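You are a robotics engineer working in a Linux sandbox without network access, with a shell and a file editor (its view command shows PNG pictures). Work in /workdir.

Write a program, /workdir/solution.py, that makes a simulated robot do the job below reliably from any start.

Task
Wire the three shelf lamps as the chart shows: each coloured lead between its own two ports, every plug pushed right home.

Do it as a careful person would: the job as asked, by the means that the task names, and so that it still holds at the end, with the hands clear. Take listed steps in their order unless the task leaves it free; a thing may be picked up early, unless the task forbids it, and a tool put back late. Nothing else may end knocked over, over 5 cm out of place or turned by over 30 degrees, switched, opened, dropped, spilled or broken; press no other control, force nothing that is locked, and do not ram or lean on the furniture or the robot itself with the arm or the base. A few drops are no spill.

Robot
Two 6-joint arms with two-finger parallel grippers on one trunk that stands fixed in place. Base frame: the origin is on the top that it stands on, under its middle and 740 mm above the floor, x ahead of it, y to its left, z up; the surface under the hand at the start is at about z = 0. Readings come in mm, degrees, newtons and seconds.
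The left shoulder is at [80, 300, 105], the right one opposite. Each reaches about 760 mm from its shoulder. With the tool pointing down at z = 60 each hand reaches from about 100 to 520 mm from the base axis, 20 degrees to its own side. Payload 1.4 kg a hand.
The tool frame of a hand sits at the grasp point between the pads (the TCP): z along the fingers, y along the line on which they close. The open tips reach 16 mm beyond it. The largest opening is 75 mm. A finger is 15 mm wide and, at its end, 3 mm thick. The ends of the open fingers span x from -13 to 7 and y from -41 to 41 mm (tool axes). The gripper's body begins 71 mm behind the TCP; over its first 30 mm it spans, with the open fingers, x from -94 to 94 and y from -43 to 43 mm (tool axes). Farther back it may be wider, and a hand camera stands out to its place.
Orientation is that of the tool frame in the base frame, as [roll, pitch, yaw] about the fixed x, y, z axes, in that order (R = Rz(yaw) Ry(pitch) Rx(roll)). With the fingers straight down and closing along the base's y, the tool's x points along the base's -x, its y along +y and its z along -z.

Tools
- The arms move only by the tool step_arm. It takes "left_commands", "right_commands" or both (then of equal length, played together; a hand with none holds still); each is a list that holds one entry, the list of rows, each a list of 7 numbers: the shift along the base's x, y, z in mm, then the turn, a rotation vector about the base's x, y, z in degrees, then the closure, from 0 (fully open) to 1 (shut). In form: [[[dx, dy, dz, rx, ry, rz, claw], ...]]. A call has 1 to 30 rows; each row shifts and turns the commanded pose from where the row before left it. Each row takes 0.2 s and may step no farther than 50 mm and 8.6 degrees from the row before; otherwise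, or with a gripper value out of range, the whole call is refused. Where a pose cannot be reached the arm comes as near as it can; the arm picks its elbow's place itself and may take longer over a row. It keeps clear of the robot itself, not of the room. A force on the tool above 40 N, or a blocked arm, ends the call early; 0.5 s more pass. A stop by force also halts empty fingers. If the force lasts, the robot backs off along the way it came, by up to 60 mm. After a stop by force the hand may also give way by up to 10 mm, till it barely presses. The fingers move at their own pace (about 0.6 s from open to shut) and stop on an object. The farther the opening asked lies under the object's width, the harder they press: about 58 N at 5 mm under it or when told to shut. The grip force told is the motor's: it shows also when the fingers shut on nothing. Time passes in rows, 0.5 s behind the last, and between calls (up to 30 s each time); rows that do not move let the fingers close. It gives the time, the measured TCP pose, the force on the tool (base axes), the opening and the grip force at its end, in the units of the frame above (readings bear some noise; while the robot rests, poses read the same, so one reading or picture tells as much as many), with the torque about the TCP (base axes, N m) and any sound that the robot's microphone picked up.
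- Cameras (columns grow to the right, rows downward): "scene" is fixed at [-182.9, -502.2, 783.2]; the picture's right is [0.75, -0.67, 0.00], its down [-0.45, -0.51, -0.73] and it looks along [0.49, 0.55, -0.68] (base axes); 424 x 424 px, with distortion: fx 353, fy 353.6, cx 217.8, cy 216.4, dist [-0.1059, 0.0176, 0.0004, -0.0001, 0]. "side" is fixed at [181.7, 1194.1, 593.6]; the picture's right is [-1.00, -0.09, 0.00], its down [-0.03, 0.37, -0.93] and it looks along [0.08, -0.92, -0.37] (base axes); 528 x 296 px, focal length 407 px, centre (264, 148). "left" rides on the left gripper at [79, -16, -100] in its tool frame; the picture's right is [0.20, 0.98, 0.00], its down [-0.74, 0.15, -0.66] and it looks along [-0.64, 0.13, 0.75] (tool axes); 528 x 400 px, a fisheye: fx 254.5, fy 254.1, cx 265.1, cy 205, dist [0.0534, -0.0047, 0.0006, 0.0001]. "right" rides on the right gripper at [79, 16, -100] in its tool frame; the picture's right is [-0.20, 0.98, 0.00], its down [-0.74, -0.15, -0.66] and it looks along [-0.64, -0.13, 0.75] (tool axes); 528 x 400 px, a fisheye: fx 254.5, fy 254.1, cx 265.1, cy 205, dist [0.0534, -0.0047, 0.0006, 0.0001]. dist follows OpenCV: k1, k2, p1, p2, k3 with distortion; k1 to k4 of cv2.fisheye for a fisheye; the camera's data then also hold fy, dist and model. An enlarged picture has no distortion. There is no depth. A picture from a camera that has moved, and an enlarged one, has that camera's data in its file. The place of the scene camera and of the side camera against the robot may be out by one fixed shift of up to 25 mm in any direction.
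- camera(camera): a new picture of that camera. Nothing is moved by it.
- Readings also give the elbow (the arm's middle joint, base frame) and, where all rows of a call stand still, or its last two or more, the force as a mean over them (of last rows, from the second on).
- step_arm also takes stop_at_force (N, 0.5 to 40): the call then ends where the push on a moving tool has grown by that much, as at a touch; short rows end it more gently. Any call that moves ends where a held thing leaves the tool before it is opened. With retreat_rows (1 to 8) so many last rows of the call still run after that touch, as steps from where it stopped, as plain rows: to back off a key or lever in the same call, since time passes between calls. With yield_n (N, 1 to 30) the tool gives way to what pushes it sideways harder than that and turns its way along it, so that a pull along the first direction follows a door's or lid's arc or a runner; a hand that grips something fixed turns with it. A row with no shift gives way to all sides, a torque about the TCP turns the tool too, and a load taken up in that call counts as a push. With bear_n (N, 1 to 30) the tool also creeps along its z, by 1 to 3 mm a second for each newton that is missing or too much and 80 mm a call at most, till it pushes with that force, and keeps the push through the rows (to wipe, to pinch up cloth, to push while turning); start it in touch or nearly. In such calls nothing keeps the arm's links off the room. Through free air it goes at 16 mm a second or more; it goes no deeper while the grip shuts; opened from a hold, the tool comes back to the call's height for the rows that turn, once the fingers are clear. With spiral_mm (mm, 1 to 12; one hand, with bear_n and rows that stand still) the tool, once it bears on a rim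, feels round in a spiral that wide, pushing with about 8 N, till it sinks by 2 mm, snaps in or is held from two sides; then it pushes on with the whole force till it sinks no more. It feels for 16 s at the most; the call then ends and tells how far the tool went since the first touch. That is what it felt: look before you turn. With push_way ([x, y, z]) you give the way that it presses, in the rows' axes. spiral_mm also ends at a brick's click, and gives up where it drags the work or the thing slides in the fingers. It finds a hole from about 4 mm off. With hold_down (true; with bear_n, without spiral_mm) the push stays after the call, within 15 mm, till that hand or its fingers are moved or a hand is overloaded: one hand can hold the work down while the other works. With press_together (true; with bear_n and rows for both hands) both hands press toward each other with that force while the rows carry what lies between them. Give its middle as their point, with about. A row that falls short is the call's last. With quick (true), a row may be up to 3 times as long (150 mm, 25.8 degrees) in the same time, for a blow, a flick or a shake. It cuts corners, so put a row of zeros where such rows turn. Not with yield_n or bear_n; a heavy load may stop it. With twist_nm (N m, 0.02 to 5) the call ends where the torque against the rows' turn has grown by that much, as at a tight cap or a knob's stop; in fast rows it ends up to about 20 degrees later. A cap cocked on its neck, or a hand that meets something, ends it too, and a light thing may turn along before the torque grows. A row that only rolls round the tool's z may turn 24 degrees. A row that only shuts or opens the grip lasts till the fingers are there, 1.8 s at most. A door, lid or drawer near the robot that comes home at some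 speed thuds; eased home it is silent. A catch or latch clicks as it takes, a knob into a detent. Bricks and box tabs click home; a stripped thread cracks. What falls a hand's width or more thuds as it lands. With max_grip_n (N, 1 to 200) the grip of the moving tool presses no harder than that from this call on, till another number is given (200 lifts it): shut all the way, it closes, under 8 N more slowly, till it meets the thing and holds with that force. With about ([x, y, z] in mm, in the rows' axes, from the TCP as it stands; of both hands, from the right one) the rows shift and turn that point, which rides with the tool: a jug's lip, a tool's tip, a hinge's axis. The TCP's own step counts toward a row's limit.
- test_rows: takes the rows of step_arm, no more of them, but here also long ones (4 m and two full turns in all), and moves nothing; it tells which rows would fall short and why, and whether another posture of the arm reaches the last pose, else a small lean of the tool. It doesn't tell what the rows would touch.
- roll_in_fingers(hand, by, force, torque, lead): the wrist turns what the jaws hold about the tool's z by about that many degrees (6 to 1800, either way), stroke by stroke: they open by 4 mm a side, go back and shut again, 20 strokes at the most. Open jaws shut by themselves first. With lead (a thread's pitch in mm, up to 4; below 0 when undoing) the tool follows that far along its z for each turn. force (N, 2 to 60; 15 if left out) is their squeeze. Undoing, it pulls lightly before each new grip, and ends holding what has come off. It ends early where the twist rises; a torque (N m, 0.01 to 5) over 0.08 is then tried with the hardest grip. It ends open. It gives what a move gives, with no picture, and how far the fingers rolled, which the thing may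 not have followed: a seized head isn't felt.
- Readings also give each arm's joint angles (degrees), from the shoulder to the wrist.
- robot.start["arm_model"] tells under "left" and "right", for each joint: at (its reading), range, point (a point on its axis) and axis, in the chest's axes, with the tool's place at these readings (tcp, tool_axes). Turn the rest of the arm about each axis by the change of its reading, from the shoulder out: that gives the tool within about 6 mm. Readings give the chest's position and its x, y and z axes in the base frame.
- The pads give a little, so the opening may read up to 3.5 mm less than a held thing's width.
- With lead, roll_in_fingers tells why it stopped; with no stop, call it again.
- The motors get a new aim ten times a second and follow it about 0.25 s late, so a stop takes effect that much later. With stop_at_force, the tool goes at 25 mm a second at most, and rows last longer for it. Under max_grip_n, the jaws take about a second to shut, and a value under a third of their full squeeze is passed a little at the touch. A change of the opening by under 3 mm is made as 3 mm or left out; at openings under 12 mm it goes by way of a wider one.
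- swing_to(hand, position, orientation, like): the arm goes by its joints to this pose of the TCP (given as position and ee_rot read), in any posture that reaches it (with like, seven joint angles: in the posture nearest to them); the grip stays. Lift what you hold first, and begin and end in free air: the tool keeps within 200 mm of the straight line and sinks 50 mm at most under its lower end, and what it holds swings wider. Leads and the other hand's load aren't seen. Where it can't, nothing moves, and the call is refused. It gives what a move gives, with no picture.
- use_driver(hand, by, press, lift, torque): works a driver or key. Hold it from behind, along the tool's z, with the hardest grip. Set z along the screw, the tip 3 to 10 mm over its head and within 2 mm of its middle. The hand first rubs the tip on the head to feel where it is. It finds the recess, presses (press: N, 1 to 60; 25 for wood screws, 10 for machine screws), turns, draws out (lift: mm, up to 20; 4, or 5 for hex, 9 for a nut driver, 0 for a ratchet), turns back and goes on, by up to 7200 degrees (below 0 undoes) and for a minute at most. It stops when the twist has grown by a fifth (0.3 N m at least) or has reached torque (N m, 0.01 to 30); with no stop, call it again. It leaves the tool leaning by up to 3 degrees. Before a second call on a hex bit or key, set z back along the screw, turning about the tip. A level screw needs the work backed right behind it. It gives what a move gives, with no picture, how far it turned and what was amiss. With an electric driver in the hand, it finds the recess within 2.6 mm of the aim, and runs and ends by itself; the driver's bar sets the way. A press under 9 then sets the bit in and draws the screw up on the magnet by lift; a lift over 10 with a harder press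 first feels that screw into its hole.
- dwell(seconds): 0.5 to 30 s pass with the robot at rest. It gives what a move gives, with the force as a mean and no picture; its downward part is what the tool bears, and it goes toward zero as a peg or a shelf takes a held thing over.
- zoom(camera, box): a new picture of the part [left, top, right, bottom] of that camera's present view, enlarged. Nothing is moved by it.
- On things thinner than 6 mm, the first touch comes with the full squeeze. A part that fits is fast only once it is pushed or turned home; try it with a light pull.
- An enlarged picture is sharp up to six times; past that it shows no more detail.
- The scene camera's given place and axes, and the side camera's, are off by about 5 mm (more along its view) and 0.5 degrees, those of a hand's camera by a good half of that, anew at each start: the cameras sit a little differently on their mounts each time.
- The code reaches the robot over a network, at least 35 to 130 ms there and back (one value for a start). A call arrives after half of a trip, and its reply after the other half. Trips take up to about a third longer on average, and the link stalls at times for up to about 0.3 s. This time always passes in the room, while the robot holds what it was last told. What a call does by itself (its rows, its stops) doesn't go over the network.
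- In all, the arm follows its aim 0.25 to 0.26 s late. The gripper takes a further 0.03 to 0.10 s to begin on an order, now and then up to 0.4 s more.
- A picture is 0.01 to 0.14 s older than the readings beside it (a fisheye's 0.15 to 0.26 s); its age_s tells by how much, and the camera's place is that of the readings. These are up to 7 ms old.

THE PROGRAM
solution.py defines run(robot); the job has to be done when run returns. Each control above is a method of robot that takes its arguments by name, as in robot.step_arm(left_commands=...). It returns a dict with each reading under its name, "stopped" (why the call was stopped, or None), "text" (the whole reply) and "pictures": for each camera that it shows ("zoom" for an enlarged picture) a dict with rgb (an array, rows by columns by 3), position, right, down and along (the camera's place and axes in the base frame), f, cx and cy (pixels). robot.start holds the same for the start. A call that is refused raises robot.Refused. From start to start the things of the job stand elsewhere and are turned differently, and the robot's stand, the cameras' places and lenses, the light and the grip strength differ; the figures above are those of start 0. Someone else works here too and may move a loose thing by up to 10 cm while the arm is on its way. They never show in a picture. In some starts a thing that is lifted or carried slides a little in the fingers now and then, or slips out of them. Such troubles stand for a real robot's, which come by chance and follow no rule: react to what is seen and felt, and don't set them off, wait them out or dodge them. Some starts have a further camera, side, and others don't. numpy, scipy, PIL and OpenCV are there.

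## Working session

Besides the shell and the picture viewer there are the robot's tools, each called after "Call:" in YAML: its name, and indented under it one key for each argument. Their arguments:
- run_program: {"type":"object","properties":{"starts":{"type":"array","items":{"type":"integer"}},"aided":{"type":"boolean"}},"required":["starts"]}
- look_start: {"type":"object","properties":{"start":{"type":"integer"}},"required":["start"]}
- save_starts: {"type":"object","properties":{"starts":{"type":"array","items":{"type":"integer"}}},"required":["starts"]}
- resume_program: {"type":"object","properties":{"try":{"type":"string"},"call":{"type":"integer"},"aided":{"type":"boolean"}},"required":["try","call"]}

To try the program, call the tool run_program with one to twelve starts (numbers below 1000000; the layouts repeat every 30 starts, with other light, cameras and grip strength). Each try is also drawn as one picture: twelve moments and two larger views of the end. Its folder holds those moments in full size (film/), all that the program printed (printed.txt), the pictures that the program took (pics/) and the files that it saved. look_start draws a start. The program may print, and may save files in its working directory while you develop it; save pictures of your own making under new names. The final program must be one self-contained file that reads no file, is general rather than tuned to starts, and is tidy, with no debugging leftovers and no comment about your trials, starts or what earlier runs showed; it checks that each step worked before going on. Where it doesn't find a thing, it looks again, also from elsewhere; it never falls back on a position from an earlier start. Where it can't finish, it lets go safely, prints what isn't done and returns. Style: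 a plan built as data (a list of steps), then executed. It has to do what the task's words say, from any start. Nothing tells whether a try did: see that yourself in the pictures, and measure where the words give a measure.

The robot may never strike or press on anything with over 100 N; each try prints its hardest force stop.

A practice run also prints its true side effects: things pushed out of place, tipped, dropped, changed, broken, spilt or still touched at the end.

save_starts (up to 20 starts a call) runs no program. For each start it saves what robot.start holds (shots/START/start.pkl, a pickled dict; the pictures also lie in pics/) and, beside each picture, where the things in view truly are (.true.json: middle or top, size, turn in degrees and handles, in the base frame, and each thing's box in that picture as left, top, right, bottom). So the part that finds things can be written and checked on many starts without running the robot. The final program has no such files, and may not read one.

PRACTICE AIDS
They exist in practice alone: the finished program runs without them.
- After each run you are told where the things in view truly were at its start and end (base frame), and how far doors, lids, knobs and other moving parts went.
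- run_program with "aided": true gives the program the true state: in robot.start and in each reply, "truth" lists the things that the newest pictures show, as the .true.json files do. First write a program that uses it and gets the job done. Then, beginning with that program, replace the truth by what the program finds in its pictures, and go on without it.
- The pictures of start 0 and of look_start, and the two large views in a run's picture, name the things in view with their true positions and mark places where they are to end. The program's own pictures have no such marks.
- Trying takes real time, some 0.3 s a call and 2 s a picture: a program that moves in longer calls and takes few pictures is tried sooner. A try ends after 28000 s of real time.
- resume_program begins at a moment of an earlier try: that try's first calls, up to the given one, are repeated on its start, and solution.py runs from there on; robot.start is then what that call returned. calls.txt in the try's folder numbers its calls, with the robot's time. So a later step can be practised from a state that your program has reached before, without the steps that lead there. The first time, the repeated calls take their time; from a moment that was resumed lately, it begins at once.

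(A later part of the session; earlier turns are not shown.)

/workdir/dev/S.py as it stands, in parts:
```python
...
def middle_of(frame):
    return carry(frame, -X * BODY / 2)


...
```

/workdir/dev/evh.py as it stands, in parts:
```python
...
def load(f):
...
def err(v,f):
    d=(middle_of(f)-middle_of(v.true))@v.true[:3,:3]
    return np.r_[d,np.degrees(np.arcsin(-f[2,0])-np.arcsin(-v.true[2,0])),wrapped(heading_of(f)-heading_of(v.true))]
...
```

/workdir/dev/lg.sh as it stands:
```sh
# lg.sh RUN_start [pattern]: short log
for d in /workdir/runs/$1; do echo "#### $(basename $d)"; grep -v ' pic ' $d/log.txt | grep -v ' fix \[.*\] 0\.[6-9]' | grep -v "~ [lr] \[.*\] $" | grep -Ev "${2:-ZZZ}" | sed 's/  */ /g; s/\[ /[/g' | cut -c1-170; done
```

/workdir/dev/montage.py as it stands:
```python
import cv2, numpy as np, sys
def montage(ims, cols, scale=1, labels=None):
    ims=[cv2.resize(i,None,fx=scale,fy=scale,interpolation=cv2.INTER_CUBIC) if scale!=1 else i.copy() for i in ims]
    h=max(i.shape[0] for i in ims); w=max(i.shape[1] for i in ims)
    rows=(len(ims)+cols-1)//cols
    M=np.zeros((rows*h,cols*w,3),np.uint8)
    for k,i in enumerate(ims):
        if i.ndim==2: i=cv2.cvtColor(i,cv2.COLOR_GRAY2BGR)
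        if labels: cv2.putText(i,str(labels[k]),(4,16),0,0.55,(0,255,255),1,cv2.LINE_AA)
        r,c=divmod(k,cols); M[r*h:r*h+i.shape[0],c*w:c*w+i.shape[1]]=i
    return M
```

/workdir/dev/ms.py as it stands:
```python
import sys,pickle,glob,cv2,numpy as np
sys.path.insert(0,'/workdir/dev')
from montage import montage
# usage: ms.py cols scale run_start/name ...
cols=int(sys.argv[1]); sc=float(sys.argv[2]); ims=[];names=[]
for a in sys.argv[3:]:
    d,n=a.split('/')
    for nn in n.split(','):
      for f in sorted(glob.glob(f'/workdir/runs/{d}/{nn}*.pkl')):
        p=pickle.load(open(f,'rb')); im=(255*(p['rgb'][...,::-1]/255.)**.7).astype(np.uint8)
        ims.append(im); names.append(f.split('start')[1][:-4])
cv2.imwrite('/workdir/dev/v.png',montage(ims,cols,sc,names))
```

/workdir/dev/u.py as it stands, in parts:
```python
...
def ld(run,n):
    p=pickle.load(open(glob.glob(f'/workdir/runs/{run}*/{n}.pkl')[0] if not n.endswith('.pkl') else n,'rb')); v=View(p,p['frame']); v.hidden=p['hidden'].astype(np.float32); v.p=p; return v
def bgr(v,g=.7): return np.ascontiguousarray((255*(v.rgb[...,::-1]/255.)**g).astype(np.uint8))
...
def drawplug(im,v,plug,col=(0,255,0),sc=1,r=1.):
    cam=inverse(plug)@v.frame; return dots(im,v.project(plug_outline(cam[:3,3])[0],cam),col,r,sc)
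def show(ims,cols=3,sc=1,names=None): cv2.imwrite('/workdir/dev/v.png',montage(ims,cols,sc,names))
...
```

View /workdir/dev/v.png

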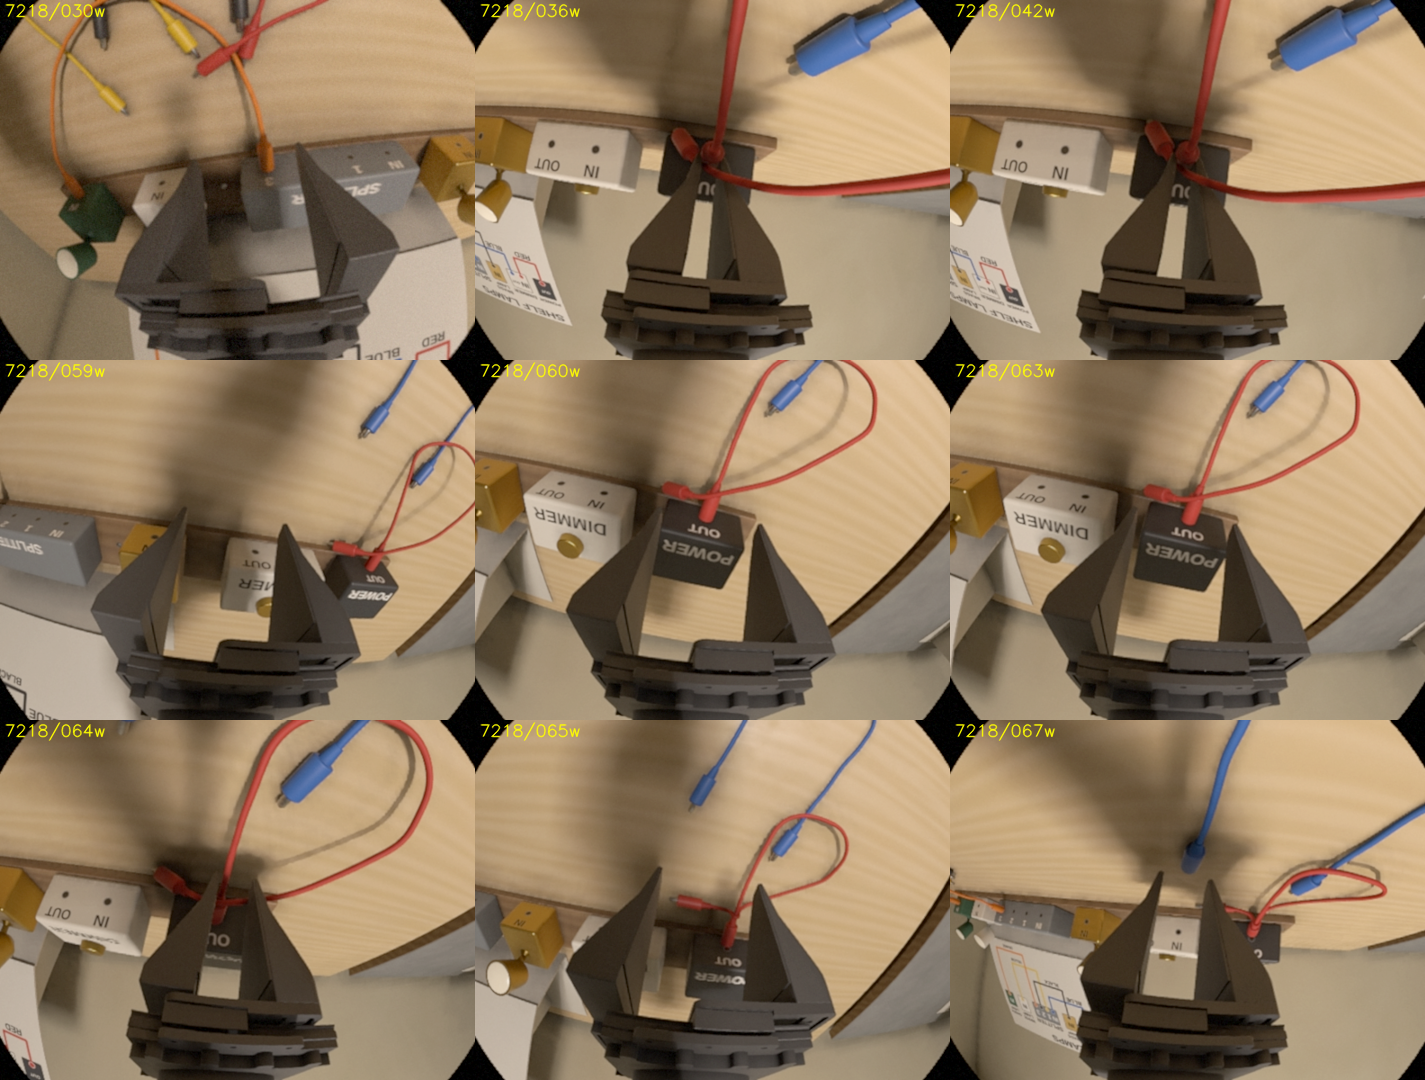

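```bash
cd /workdir/dev; python ms.py 4 0.7 030_start7218/146w,147s,188w,189s; cp v.png v1.png; cd ..; sh dev/lg.sh '030_start8421' 'test|seen|fix|line|hover|between|pinch|hold|shut 1[01]|heard: snap.\]|board|mount|errors|chart' | cut -c1-140 | head -150
```

```text
#### 030_start8421
 8 c3 == look over the left side
 34 c15 == look over the right side
 53 c26 plan power out dimmer in brass lamp splitter 2 splitter 1 white lamp green lamp splitter 3 splitter in dimmer out
 53 c26 == put a red plug into power out
 59 c31 top [-98.9 200.7] 23 0.97 1167 0
 59 c32 grasp ('left', (Pinch(along=16, gap=28.0, tips=2.5, side=0), 35, 0, True))
 74 c40 down [-0.4 0.4 0. ]
 101 c55 touch [-3.4 -1.7 0.8]
 103 c56 ~ l [-21.7 333.5 47.7] F [1.2, -0.1, -2.0] ['heard: snap', 'stopped in row 6 (left hand): the arm was blocked; the commanded pose i
 103 c56 pressed [2.1 333.8 34.9] True 0 24
 106 c58 == put a red plug into dimmer in
 108 c61 top [-47.5 116.9] -12 0.98 666 0
 108 c61 grasp ('left', (Pinch(along=16, gap=28.0, tips=2.5, side=0), 35, 0, True))
 126 c69 down [-0.6 0.3 -0.2]
 146 c81 touch [-2. 0.6 0.1]
 149 c82 ~ l [-20.8 241.7 45.3] F [2.8, -0.4, -3.7] ['heard: snap', 'stopped in row 6 (left hand): the arm was blocked; the commanded pose i
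 149 c82 pressed [3.8 242.4 34. ] True 0 24
 152 c84 == put a black plug into brass lamp
 155 c87 top [-100.5 -109.7] -11 0.96 0 0
 155 c87 grasp ('left', (Pinch(along=16, gap=28.0, tips=2.5, side=0), 35, 0, True))
 173 c95 down [-0.1 0.5 0.1]
 193 c107 touch [-2.5 2.9 0.2]
 196 c108 ~ l [-20.5 101. 45.5] F [0.5, -1.7, -2.3] ['heard: snap', 'stopped in row 6 (left hand): the arm was blocked; the commanded pose i
 196 c108 pressed [2.6 101.5 33.8] True 0 24
 199 c110 == put a black plug into splitter 2
 204 c114 top [-127.7 -188.9] -73 0.88 0 0
 204 c114 grasp ('left', (Pinch(along=16, gap=28.0, tips=2.5, side=0), 35, 0, True))
 226 c123 down [1. 0.8 0.1]
 255 c138 touch [-2.8 2.7 -0.1]
 259 c140 pressed [2.1 -79.8 33.1] True 0 24
 262 c142 == put a yellow plug into splitter 1
 268 c146 top [-112.8 -248.2] 3 0.97 0 0
 268 c147 grasp ('right', (Pinch(along=16, gap=28.0, tips=2.5, side=0), 35, 0, True))
 285 c155 down [1.1 1.5 1. ]
 303 c166 touch [-1.4 -1.7 0.4]
 306 c167 ~ r [-19.3 -41.7 48.9] F [-1.3, -1.4, -2.6] ['heard: snap', 'stopped in row 6 (right hand): the arm was blocked; the commanded pos
 306 c167 pressed [5. -42.2 34.5] True 0 24
 309 c169 == put a yellow plug into white lamp
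 312 c172 top [-115.1 -343. ] -72 1.0 0 0
 312 c172 grasp ('right', (Pinch(along=16, gap=28.0, tips=2.5, side=0), 35, 0, True))
 327 c179 down [2.1 -1.4 -0.8]
 345 c190 touch [-2.3 -0.6 0.4]
 347 c191 ~ r [-19.1 -225.3 45.5] F [1.1, 0.0, -3.1] ['heard: snap', 'stopped in row 6 (right hand): the arm was blocked; the commanded pose
 347 c191 pressed [3.4 -225.8 33.8] True 0 24
 350 c193 == put a orange plug into green lamp
 356 c197 top [-174.4 13.8] -84 0.95 182 223
 356 c205 grasp ('right', (Pinch(along=16, gap=18, tips=2.5, side=8), 20, 180, False))
 385 c215 down [0.8 -0. -3.5]
 397 c221 down [2.1 2.3 1.9]
 407 c227 down [-1.3 -1.6 0.9]
 410 c229 shut 0.0
 410 c229 !! the fingers did not shut on the orange plug alone
 413 c231 plan green lamp splitter 3 splitter in dimmer out
 413 c231 == put a orange plug into green lamp
 420 c235 top [-197.4 12.2] -91 0.96 247 339
 420 c251 grasp ('right', (Pinch(along=16, gap=18, tips=2.5, side=-8), 20, 180, False))
 427 c253 drag [-195.8 70.5] 93 [-60. 0. 0.]
 453 c262 down [-1.2 2.7 2.7]
 454 c263 shut 2.0
 464 c269 top [-197.6 13.9] -90 0.0 858 343
 468 c272 top [-238.2 11.7] -104 0.98 142 358
 468 c288 grasp ('right', (Pinch(along=16, gap=28.0, tips=2.5, side=0), 20, 180, False))
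 493 c297 down [-0.7 0.2 1.9]
 496 c301 lay [-200. -70.] -30
 513 c308 top [-205.3 -56.6] -77 0.99 329 1441
 513 c316 grasp ('right', (Pinch(along=16, gap=28.0, tips=2.5, side=0), 20, 180, False))
 536 c324 down [2. -0.9 1.4]
 539 c328 lay [-200. -70.] -30
 556 c335 top [-205.5 -55.1] -74 0.99 372 1396
 556 c343 grasp ('right', (Pinch(along=16, gap=28.0, tips=2.5, side=0), 20, 180, False))
 578 c351 down [-0.4 -2.8 0.9]
 581 c355 lay [-200. -70.] -30
 597 c362 top [-206. -59.6] -75 0.99 348 1442
 597 c370 grasp ('right', (Pinch(along=16, gap=28.0, tips=2.5, side=0), 20, 180, False))
 620 c378 down [0.9 -0.6 1. ]
 623 c382 lay [-200. -70.] -30
 632 c386 !! the orange plug could not be taken
 635 c388 plan green lamp splitter 3 splitter in dimmer out
 635 c388 == put a orange plug into green lamp
 641 c391 top [-207.1 -59.6] -74 0.99 359 1439
 641 c399 grasp ('right', (Pinch(along=16, gap=28.0, tips=2.5, side=0), 20, 180, False))
 648 c401 drag [-217.8 -7.2] 96 [-34.6 20. 0. ]
 671 c409 down [2.8 -1.2 3.3]
 672 c410 shut 2.0
 682 c417 top [-206.5 -60.4] -74 0.0 747 668
 686 c421 top [-234.1 -41.8] -83 0.99 86 357
 686 c435 grasp ('right', (Pinch(along=16, gap=28.0, tips=2.5, side=0), 20, 180, False))
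 712 c444 down [0.5 -2.6 1.6]
 716 c448 lay [-200. -70.] -30
 732 c455 top [-208.7 -59.5] -76 0.98 314 1279
 732 c463 grasp ('right', (Pinch(along=16, gap=28.0, tips=2.5, side=0), 20, 180, False))
 754 c471 down [0.4 -0.4 1. ]
 757 c475 lay [-200. -70.] -30
 772 c482 top [-208.6 -65.1] -76 0.99 300 1436
 772 c490 grasp ('right', (Pinch(along=16, gap=28.0, tips=2.5, side=0), 20, 180, False))
 789 c496 down [1.4 -1.2 0.9]
 792 c500 lay [-200. -70.] -30
 808 c507 top [-207.3 -64.2] -75 0.99 313 1451
 808 c515 grasp ('right', (Pinch(along=16, gap=28.0, tips=2.5, side=0), 20, 180, False))
 831 c523 down [0.5 -2.6 1.3]
 834 c527 lay [-200. -70.] -30
 843 c531 !! the orange plug could not be taken
 846 c533 plan green lamp splitter 3 splitter in dimmer out
 846 c533 == put a orange plug into green lamp
 854 c538 top [-65. 72.6] -68 0.87 175 458
 854 c538 grasp ('left', (Pinch(along=10, gap=28.0, tips=2.5, side=0), 20, 0, False))
 880 c547 down [4.1 -1.1 0.8]
 884 c551 cable on top
 886 c552 draw out [-9.6 23. 0. ]
 889 c555 lay [-100. -130.] 0
 901 c562 top [-200. -70.] -30 0.0 99 384
 907 c566 top [-237.8 129.3] -142 0.83 464 47
 907 c567 grasp ('left', (Pinch(along=22, gap=28.0, tips=2.5, side=0), 20, 180, False))
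 928 c575 down [1.2 1.6 0.4]
 931 c577 draw out [9.2 -11.9 0. ]
 934 c580 lay [-200. -160.] 0
 958 c590 top [-151.8 -112. ] -91 0.0 1108 1467
 964 c594 top [-72.2 178.3] 47 0.88 1256 1539
 964 c594 grasp ('right', (Pinch(along=16, gap=18, tips=2.5, side=-16), 41, 0, True))
 990 c603 down [0.5 2. -1.7]
 1002 c609 down [-0.3 -1.1 -2.7]
 1009 c614 down [-0.4 -1. -0.4]
 1012 c616 shut 0.0
 1012 c616 !! the fingers did not shut on the orange plug alone
 1014 c618 plan green lamp splitter 3 splitter in dimmer out
 1014 c618 == put a orange plug into green lamp
 1018 c622 top [-195.6 -140.7] -2 0.94 559 832
 1018 c622 grasp ('right', (Pinch(along=16, gap=28.0, tips=2.5, side=0), 35, 0, True))
 1034 c629 down [1.4 -0.7 0.2]
 1037 c631 draw out [-7.9 -12.7 0. ]
 1060 c643 touch [-2.1 -0.3 1.1]
 1062 c644 ~ r [-18.3 -339.6 46.4] F [1.9, 0.6, -2.4] ['heard: snap', 'stopped in row 6 (right hand): the arm was blocked; the commanded pos
 1062 c644 pressed [3.2 -340.3 34.3] True 0 24
 1066 c646 == put a orange plug into splitter 3
 1070 c651 top [-72.2 178.3] 47 0.0 737 816
 1078 c656 top [-141.9 52. ] 99 0.97 251 400
 1078 c656 grasp ('left', (Pinch(along=10, gap=28.0, tips=2.5, side=0), 20, 180, False))
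 1099 c664 down [-1. 1.2 0.5]
 1102 c666 draw out [29.6 4.7 -0. ]
 1105 c669 lay [-100. -120.] 30
 1122 c676 top [-110.6 -105.7] 89 0.97 302 799
 1122 c676 grasp ('right', (Pinch(along=16, gap=28.0, tips=2.5, side=0), 35, 0, True))
 1144 c684 down [1.5 -0.3 -0.3]
 1153 c688 down [0.2 0.2 -0.2]
 1176 c701 touch [-2.6 -0.6 0.1]
 1180 c703 pressed [1.5 -119.4 33.5] True 0 24
 1182 c705 == put a blue plug into splitter in
 1188 c710 top [-101.4 248.8] 9 0.97 935 1732
 1188 c711 grasp ('left', (Pinch(along=16, gap=28.0, tips=2.5, side=0), 35, 0, True))
```

View /workdir/dev/v1.png

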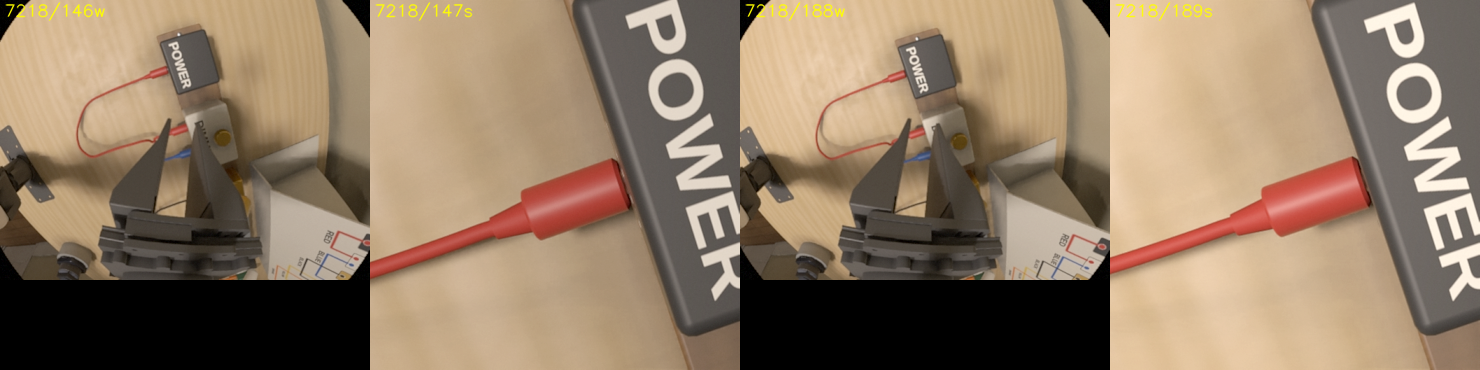

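```bash
cd /workdir; F='test|seen|fix|line|hover|between|pinch|hold|shut 1[01]|heard: snap.[],]|board|mount|errors|chart|touch'; sh dev/lg.sh '030_start1203' "$F" | cut -c1-130 | awk '/== put a black plug into brass/{f=1} /== put a .* plug into splitter 2/{if(f) exit} f{print}' | head -90
```

```text
 365 c199 == put a black plug into brass lamp
 370 c203 top [-94.3 -160.9] 18 0.84 314 448
 370 c211 grasp ('right', (Pinch(along=16, gap=20, tips=2.5, side=0), 20, 0, False))
 390 c219 down [0.9 -0.9 0.7]
 394 c223 lay [-100. -50.] 0
 404 c230 top [-101.7 -42.4] 46 0.96 79 634
 404 c230 grasp ('left', (Pinch(along=16, gap=28.0, tips=2.5, side=0), 20, 180, False))
 431 c239 down [-0.8 1.8 -0.1]
 443 c244 down [0.4 1.4 2. ]
 447 c248 lay [-130. -50.] 30
 464 c256 top [-124.6 -37.6] 62 0.91 97 288
 464 c256 grasp ('left', (Pinch(along=16, gap=28.0, tips=2.5, side=0), 20, 180, False))
 490 c265 down [-0.2 2.4 0.1]
 502 c270 down [0.2 0.7 1.2]
 506 c274 lay [-130. -50.] 30
 526 c282 top [-126.9 -38.2] 57 0.9 127 254
 526 c282 grasp ('left', (Pinch(along=16, gap=28.0, tips=2.5, side=0), 20, 180, False))
 546 c289 down [0.2 2.1 0.1]
 558 c294 down [0.2 3.3 1.4]
 561 c298 lay [-130. -50.] 30
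 581 c306 top [-126.5 -41.1] 56 0.91 124 336
 581 c306 grasp ('left', (Pinch(along=16, gap=28.0, tips=2.5, side=0), 20, 180, False))
 604 c314 down [-1.3 1.6 -0.9]
 610 c317 down [-0.8 -0.6 -0.5]
 614 c321 lay [-130. -50.] 30
 624 c325 !! the black plug could not be taken
 627 c327 plan brass lamp splitter 2 splitter 1 white lamp
 627 c327 == put a black plug into brass lamp
 636 c331 top [-124.6 -40.4] 55 0.9 129 352
 636 c331 grasp ('left', (Pinch(along=16, gap=28.0, tips=2.5, side=0), 20, 180, False))
 660 c339 down [1.2 1. 0.1]
 672 c344 down [-2.3 0.5 1.7]
 676 c348 lay [-130. -50.] 30
 695 c356 top [-130.5 -40.3] 59 0.92 117 340
 695 c356 grasp ('left', (Pinch(along=16, gap=28.0, tips=2.5, side=0), 20, 180, False))
 722 c365 down [-0.8 4. 0.2]
 734 c370 down [-1.1 -0.8 1.7]
 738 c374 lay [-130. -50.] 30
 757 c382 top [-125. -43.5] 55 0.91 142 471
 757 c382 grasp ('left', (Pinch(along=16, gap=28.0, tips=2.5, side=0), 20, 180, False))
 783 c391 down [0.9 0.8 -0.8]
 795 c396 down [-2.7 0.6 3.4]
 799 c400 lay [-130. -50.] 30
 818 c408 top [-127.2 -43.1] 57 0.91 139 421
 818 c408 grasp ('left', (Pinch(along=16, gap=28.0, tips=2.5, side=0), 20, 180, False))
 840 c416 down [0.9 0.5 -0.1]
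 844 c420 lay [-130. -50.] 30
 862 c428 top [-129. -41.7] 59 0.92 111 363
 862 c428 grasp ('left', (Pinch(along=16, gap=28.0, tips=2.5, side=0), 20, 180, False))
 886 c436 down [0.7 1.8 0.3]
 898 c441 down [-0.9 2. 1.4]
 902 c445 lay [-130. -50.] 30
 911 c449 !! the black plug could not be taken
 914 c451 plan brass lamp splitter 2 splitter 1 white lamp
 914 c451 == put a black plug into brass lamp
 923 c455 top [-126.3 -44.7] 57 0.9 136 464
 923 c455 grasp ('left', (Pinch(along=16, gap=28.0, tips=2.5, side=0), 20, 180, False))
 929 c457 drag [-145.8 -91. ] 88 [-69.3 40. 0. ]
 953 c465 down [0.2 -0.6 1.2]
 955 c466 shut 1.9
 965 c473 top [-126.4 -44.7] 60 0.0 282 522
 971 c477 top [-9.3 -259.8] 13 0.88 113 363
 971 c477 grasp ('right', (Pinch(along=16, gap=20, tips=2.5, side=0), 35, 0, False))
 992 c485 down [0.6 1.1 -1.7]
 993 c487 draw out [-14.3 4.4 0. ]
 996 c490 lay [-100. -50.] 0
 1008 c498 top [-105.8 -44.7] 35 0.97 0 31
 1008 c498 grasp ('left', (Pinch(along=16, gap=28.0, tips=2.5, side=0), 35, 0, True))
 1025 c505 down [-0.6 -0.7 -0.6]
 1050 c519 pressed [2. 101.2 33.1] True 0 24
```

```bash
cd /workdir; for s in 9625 12001; do sh dev/lg.sh "030_start$s" 'test|seen|fix' | grep -B14 -A3 '!!' | cut -c1-150; echo; done
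```

```text
 538 c286 line [-2.9 -1.9 -0.2]
 541 c287 line [-3.1 0.4 1.1]
 544 c288 touch [-1.9 -0.5 2.8]
 548 c290 pressed [-3. -80.3 36.1] False 0 24
 554 c292 pressed [-3. -80.1 34.7] False 5 25
 556 c295 hold [0.5 -0. -0.1 0. -0.1 0. ] 0.92 0
 560 c296 line [-3.1 -4.1 0.3]
 562 c297 line [-1.5 -2.4 0.5]
 565 c298 line [-3.2 0.1 0.3]
 568 c299 touch [-1.1 0.6 1.4]
 572 c301 pressed [-2.5 -79.4 34.8] False 0 24
 578 c303 pressed [-2.2 -80.1 33.1] False 5 25
 583 c305 pressed [-17.5 -75.5 -2.6] False 0 32
 584 c306 ~ r [-40.9 -71.3 17.4] F [2.4, 5.4, 2.0] ['stopped in row 3 (right hand): the arm was blocked (hand on something outside); the commanded pos
 584 c306 !! the right arm was stopped (stopped in row 3 (right hand): the arm was blocked (hand on something outside); the commanded pose is now the 
 588 c308 plan splitter 2 splitter 1 white lamp
 588 c308 == put a black plug into splitter 2
 595 c313 top [-16.6 -86. ] -10 0.92 810 2444

 585 c323 hold [0.8 -0.2 0.1 0. -1.2 -0.2] 1.0 0
 589 c324 line [2.9 -5. 2.2]
 592 c325 line [1.2 -0.7 2.1]
 594 c326 line [-4.5 -2.4 -1.2]
 597 c327 line [-3.5 0.2 -0.6]
 600 c328 touch [-2.1 -1.8 1. ]
 602 c329 ~ r [-15.9 -43. 49.7] F [-28.2, -5.9, -2.0] ['heard: snap']
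 604 c330 pressed [2.2 -40.3 34.3] True 0 24
 607 c332 == put a yellow plug into white lamp
 610 c335 top [-39.1 -372.1] -67 0.97 744 1623
 610 c335 pinch Pinch(along=16, gap=28.0, tips=2.5, side=0) 0.5 0.5
 610 c335 grasp ('right', (Pinch(along=16, gap=20, tips=2.5, side=0), 41, 0, True))
 617 c338 hover [0.6 -1.9 -0. 0. 0. -0.4] 0.9
 630 c343 down [5.9 -7.4 6.1]
 630 c343 !! the fingers did not get down to the lead
 633 c345 plan white lamp
 633 c345 == put a yellow plug into white lamp
 637 c348 top [-39.9 -372.6] -68 0.98 763 2337
 637 c348 pinch Pinch(along=7, gap=20, tips=2.5, side=0) 9.2 9.2
 637 c348 grasp ('right', (Pinch(along=16, gap=20, tips=2.5, side=0), 41, 0, True))
 643 c351 hover [-4.5 -2. -0. 0. -0. 2.1] 0.93
 657 c356 down [1.8 -6.1 6.2]
 657 c356 !! the fingers did not get down to the lead
 660 c358 plan white lamp
 660 c358 == put a yellow plug into white lamp
 664 c361 top [-39.9 -372.4] -68 0.98 743 2273
```

```bash
cd /workdir; grep -E ' pic ' runs/030_start9625/log.txt | awk '$1>=495 && $1<=600' | tr -s ' ' | tr '\n' ';'; echo; grep -E ' pic ' runs/030_start12001/log.txt | awk '$1>=607 && $1<=700' | tr -s ' ' | tr '\n' ';'; echo;  sh dev/lg.sh "030_start9625" 'test|seen|fix' | awk '$1>=480 && $1<=545' | cut -c1-130;  sh dev/lg.sh "030_start12001" 'test|seen|fix' | awk '$1>=660 && $1<=760' | cut -c1-130 | grep -v line
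```

```text
 504 c271 pic 084w; 504 c272 pic 085h; 529 c282 pic 086w; 529 c283 pic 087h; 556 c294 pic 088w; 556 c295 pic 089h; 591 c310 pic 090w; 595 c312 pic 091w; 595 c313 pic 092t; 600 c315 pic 093w; 600 c316 pic 094v;
 610 c334 pic 102w; 610 c335 pic 103t; 617 c337 pic 104w; 617 c338 pic 105v; 637 c347 pic 106w; 637 c348 pic 107t; 643 c350 pic 108w; 643 c351 pic 109v; 664 c360 pic 110w; 664 c361 pic 111t; 667 c363 pic 112w; 672 c365 pic 113w; 696 c376 pic 114w; 696 c377 pic 115t; 700 c379 pic 116w; 700 c380 pic 117t;
 482 c261 line [-2.7 -1.2 0.4]
 484 c262 line [-2.9 -1.1 -0.5]
 487 c263 line [-3.8 0.9 -0.5]
 490 c264 touch [-1.4 -1.5 0.9]
 494 c266 pressed [-2.6 -81.2 34.2] False 0 24
 500 c268 pressed [-2.5 -80.9 32.6] False 5 25
 503 c269 ~ r [-32.6 -80.2 43.8] F [0.2, -1.6, 0.4] ['stopped in row 8 (right hand): the arm was blocked; the commanded pose is no
 503 c269 pressed [-2.2 -80.9 33.1] False 0 32
 504 c272 hold [-1.9 0. 0.2 0. -0.3 0. ] 0.92 0
 509 c273 line [-3.1 -5.1 0.4]
 511 c274 line [-2.3 -1.4 0.6]
 514 c275 line [-1.9 -0.8 0.3]
 517 c276 touch [-2.7 -0.4 -2.1]
 521 c278 pressed [-3.8 -80.2 31.6] False 0 24
 527 c280 pressed [-3.8 -80.1 30.7] False 5 25
 529 c283 hold [0.6 0. -0.1 0. -0.1 -0.1] 0.95 0
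 533 c284 line [-2.6 -4.5 0.2]
 536 c285 line [-1.9 -1.4 1.5]
 538 c286 line [-2.9 -1.9 -0.2]
 541 c287 line [-3.1 0.4 1.1]
 544 c288 touch [-1.9 -0.5 2.8]
 660 c358 plan white lamp
 660 c358 == put a yellow plug into white lamp
 664 c361 top [-39.9 -372.4] -68 0.98 743 2273
 664 c361 pinch Pinch(along=16, gap=20, tips=2.5, side=0) 4.2 4.2
 664 c361 grasp ('right', (Pinch(along=16, gap=20, tips=2.5, side=0), 41, 0, True))
 667 c363 drag [-78.2 -285.8] 124 [0. 80. 0.]
 685 c370 down [-0. -2. 0.9]
 687 c371 shut 2.0
 696 c377 top [-40.6 -373.4] -72 0.0 904 2905
 700 c380 top [-30.2 -290.2] -54 0.98 265 429
 700 c380 pinch Pinch(along=16, gap=28.0, tips=2.5, side=0) 0.0 0.0
 700 c380 grasp ('right', (Pinch(along=16, gap=28.0, tips=2.5, side=0), 35, 0, True))
 711 c385 hover [0.3 0.6 -0. -0. -0. 1.8] 0.9
 724 c390 down [0.9 -0.2 1.8]
 724 c391 between [1.7 -0.6 -0.7 0. -1.2 1. ] 0.91
 727 c392 shut 11.6
 728 c394 hold [0.2 -0.2 0.2 -0. -1. 0.3] 0.92 0
 736 c399 hold [0. -0.2 -0.5 -0. 1.9 -0.1] 1.0 0
 751 c404 touch [-1.1 -0.5 0.6]
 753 c405 ~ r [-20. -224.6 49. ] F [2.9, 0.8, -2.9] ['heard: snap', 'stopped in row 6 (right hand): the arm was blocked; the comma
 753 c405 pressed [3.6 -225.1 34.3] True 0 24
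 756 c407 plan green lamp white lamp splitter 3 splitter 2 splitter 1 splitter in brass lamp dimmer out dimmer in power out
 756 c407 == check green lamp
```

```bash
cd /workdir/dev; python ms.py 3 0.85 030_start9625/084w,085h,088w,089h,090w 030_start12001/102w,103t,104w,108w
```

```text
(no output)
```

View /workdir/dev/v.png

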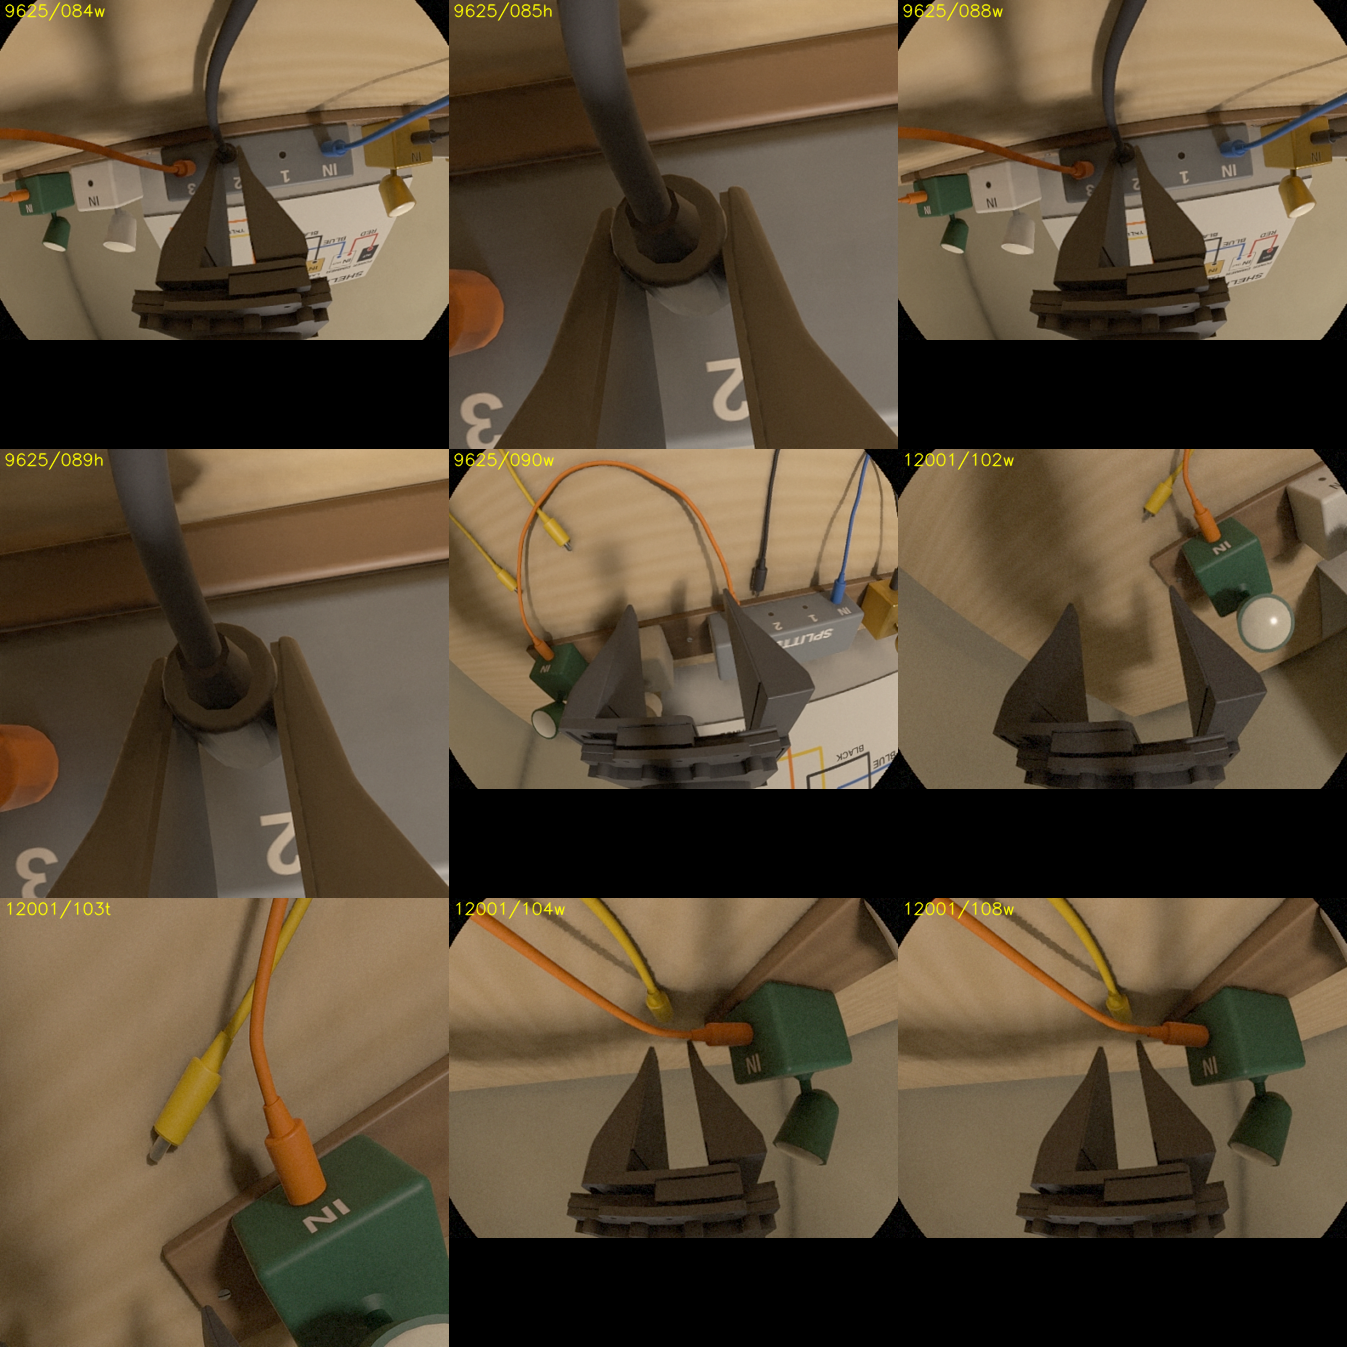

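```bash
cd /workdir; grep -v ' fix \[.*\] 0\.[6-9]' runs/030_start9625/log.txt | grep -Ev 'test|seen' | awk '$1>=415 && $1<=481' | sed 's/  */ /g; s/\[ /[/g' | cut -c1-130; cat dev/evh.py | head -40; cat dev/u.py
```

```text
 419 c231 fix [-3. 0.1 -0.4 -0.2 0.2 0.5] 0.57 1
 419 c231 pic 076w
 419 c232 pic 077v
 419 c232 hover [0.2 -0.6 -0. -0. -0. -1. ] 0.7
 433 c237 down [2.9 -2. -1.4]
 433 c238 pic 078g
 433 c238 between [2.1 -0.6 -0.2 0. -1.1 0.9] 0.63
 436 c239 shut 11.5
 436 c239 draw out [-7.4 13. 0. ]
 438 c242 pic 079h
 438 c242 hold [-0.5 -0.2 0.1 -0. 0.3 0.4] 0.95 0
 446 c246 pic 080w
 446 c247 pic 081h
 446 c247 hold [2.6 -1. -4.4 0. 8.3 -1.4] 0.79 0
 451 c248 line [0.4 -6.2 0.4]
 454 c249 line [-0.6 -1.1 2.3]
 456 c250 line [-1.9 -0.3 0.9]
 460 c251 touch [-2.8 -1.2 -0.7]
 461 c252 ~ r [-30.2 -81.3 45.4] F [-30.7, -4.3, 0.0] 
 463 c253 pressed [-3.9 -81.4 32.8] False 0 24
 468 c254 ~ r [-29.5 -80.9 45.8] F [-26.7, 3.4, 7.3] 
 470 c255 pressed [-2.4 -82.1 29.9] False 5 25
 472 c256 ~ r [-28.2 -82. 40.3] F [0.5, -1.8, -2.4] ['stopped in row 8 (right hand): the arm was blocked; the commanded pose is no
 472 c256 pressed [1.3 -82.8 29.3] False 0 32
 474 c258 pic 082w
 474 c259 pic 083h
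 474 c259 hold [0.2 -0.8 -1.6 0. 4.1 -2.1] 0.92 0
 479 c260 line [-2.2 -3.5 1.6]
import sys,glob,pickle,re,importlib,numpy as np
from multiprocessing import Pool
sys.path.insert(0,'/workdir/dev')
from u import *
from lay import BY
def load(f):
    p=pickle.load(open(f,'rb')); v=View(p,p['frame']); v.hidden=p['hidden'].astype(np.float32); v.p=p
    by=BY[int(re.search(r'start(\d+)',f).group(1))%30]; t=p['truth']; t=t['things'] if isinstance(t,dict) else t
    T=[o for o in t if 'plug' in o['name'] and p['colour'] in o['name']]
    m=middle_of(p['guess'])
    if not T: return None
    o=min(T,key=lambda o:np.linalg.norm(np.array(o['centre'])-[440.5,by,0]-m)); c=np.array(o['centre'])-[440.5,by,0]
    if np.linalg.norm(c-m)>15: return None
    h=o['yaw']+90; 
    if abs(wrapped(h-heading_of(p['guess'])))>90: h+=180
    v.true=pose(c,turn(Z*h)@turn(Y*(90-o.get('tilt',90))))@pose(X*13); return v
def err(v,f):
    d=(middle_of(f)-middle_of(v.true))@v.true[:3,:3]
    return np.r_[d,np.degrees(np.arcsin(-f[2,0])-np.arcsin(-v.true[2,0])),wrapped(heading_of(f)-heading_of(v.true))]
def report(R,big=(4,7)):
    for c in COLOURS:
        E=np.array([r[2] for r in R if r[1]==c]); print(c,len(E),'mean',E.mean(0),'sd',E.std(0),'big',((abs(E[:,0])>big[0])|(abs(E[:,3])>big[1])).sum())
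    for r in R:
        if abs(r[2][0])>big[0] or abs(r[2][3])>big[1]: print(r[0].split('runs/')[1],r[1],r[2].round(1),*r[3:])
def one(f):
    v=load(f)
    return v and (f,v.p['colour'],err(v,v.p['plug']),'guess',err(v,v.p['guess']).round(1))
if __name__=='__main__':
    fs=sorted(glob.glob(f'/workdir/runs/{sys.argv[1]}/*{sys.argv[2]}.pkl'))
    report([r for r in Pool(2).map(one,fs) if r])
import sys,pickle,glob; sys.path.insert(0,'/workdir/dev')
import S
from S import *
from montage import montage
np.set_printoptions(precision=2,suppress=True,linewidth=200)
def ld(run,n):
    p=pickle.load(open(glob.glob(f'/workdir/runs/{run}*/{n}.pkl')[0] if not n.endswith('.pkl') else n,'rb')); v=View(p,p['frame']); v.hidden=p['hidden'].astype(np.float32); v.p=p; return v
def bgr(v,g=.7): return np.ascontiguousarray((255*(v.rgb[...,::-1]/255.)**g).astype(np.uint8))
def dots(im,px,col=(0,255,0),r=1.,sc=1):
    for u in px: cv2.circle(im,tuple(np.clip((u+.5)*sc*16-8,-1e6,1e6).astype(int)),int(16*r),col,-1,cv2.LINE_AA,4)
    return im
def drawplug(im,v,plug,col=(0,255,0),sc=1,r=1.):
    cam=inverse(plug)@v.frame; return dots(im,v.project(plug_outline(cam[:3,3])[0],cam),col,r,sc)
def show(ims,cols=3,sc=1,names=None): cv2.imwrite('/workdir/dev/v.png',montage(ims,cols,sc,names))
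COL=dict(red=(0,0,255),orange=(0,128,255),yellow=(0,255,255),blue=(255,0,0),black=(255,255,255))
def mapim(v,m,k=0):
    o=np.zeros(v.rgb.shape,np.float32)
    for c,col in COL.items(): o+=m[c][...,k,None]*np.array(col)*(.5 if c=='black' else 1)
    o=np.clip(o,0,255).astype(np.uint8); o[v.hidden>0]=(0,80,0); return o
```

```bash
cd /workdir/dev; cat > t50.py <<'EOF'
from evh import *
ims=[];names=[]
for n in sys.argv[1:]:
    f=f'/workdir/runs/{n}.pkl'; v=load(f)
    if v is None:
        print(n,'no truth'); v=ld('',f); im=bgr(v)
    else:
        im=bgr(v); print(n,'fit',err(v,v.p['plug']).round(1),'guess',err(v,v.p['guess']).round(1), 'true', middle_of(v.true))
    drawplug(im,v,v.p['guess'],(0,0,255),r=1.5); drawplug(im,v,v.p['plug'],(0,255,0),r=1.5); ims.append(im); names.append(n[9:])
show(ims,3,.85,names)
EOF
python t50.py 030_start9625/077v 030_start9625/078g 030_start9625/079h 030_start9625/081h 030_start9625/083h 030_start9625/085h
```

```text
030_start9625/077v fit [ 0.9  0.1 -0.5  0.  -1.3] guess [ 0.8  0.5 -0.5  0.  -0.3] true [ -30.5 -230.     7. ]
030_start9625/078g fit [ 3.  -0.6 -0.9 -1.1 -0.1] guess [ 0.9  0.2 -0.5  0.  -1. ] true [ -30.5 -230.     7. ]
030_start9625/079h fit [ 3.  -1.1  0.5 -0.8 -0.8] guess [ 3.6 -0.9  0.3 -1.1 -1.2] true [ -33.5 -217.    34. ]
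030_start9625/081h fit [ 4.9 -0.7 -2.4  7.7 -1. ] guess [ 2.2  0.1  0.1 -0.6  0.6] true [-33.5 -85.   37. ]
030_start9625/083h fit [ 5.9 -1.4 -4.  11.3 -2.1] guess [ 5.8 -1.1 -3.3  7.2  0. ] true [-36.5 -79.   32. ]
030_start9625/085h fit [ 3.8 -0.9 -3.1 11.8 -0.7] guess [ 5.6 -0.9 -3.6 12.1 -0.8] true [-40.5 -82.   30. ]
```

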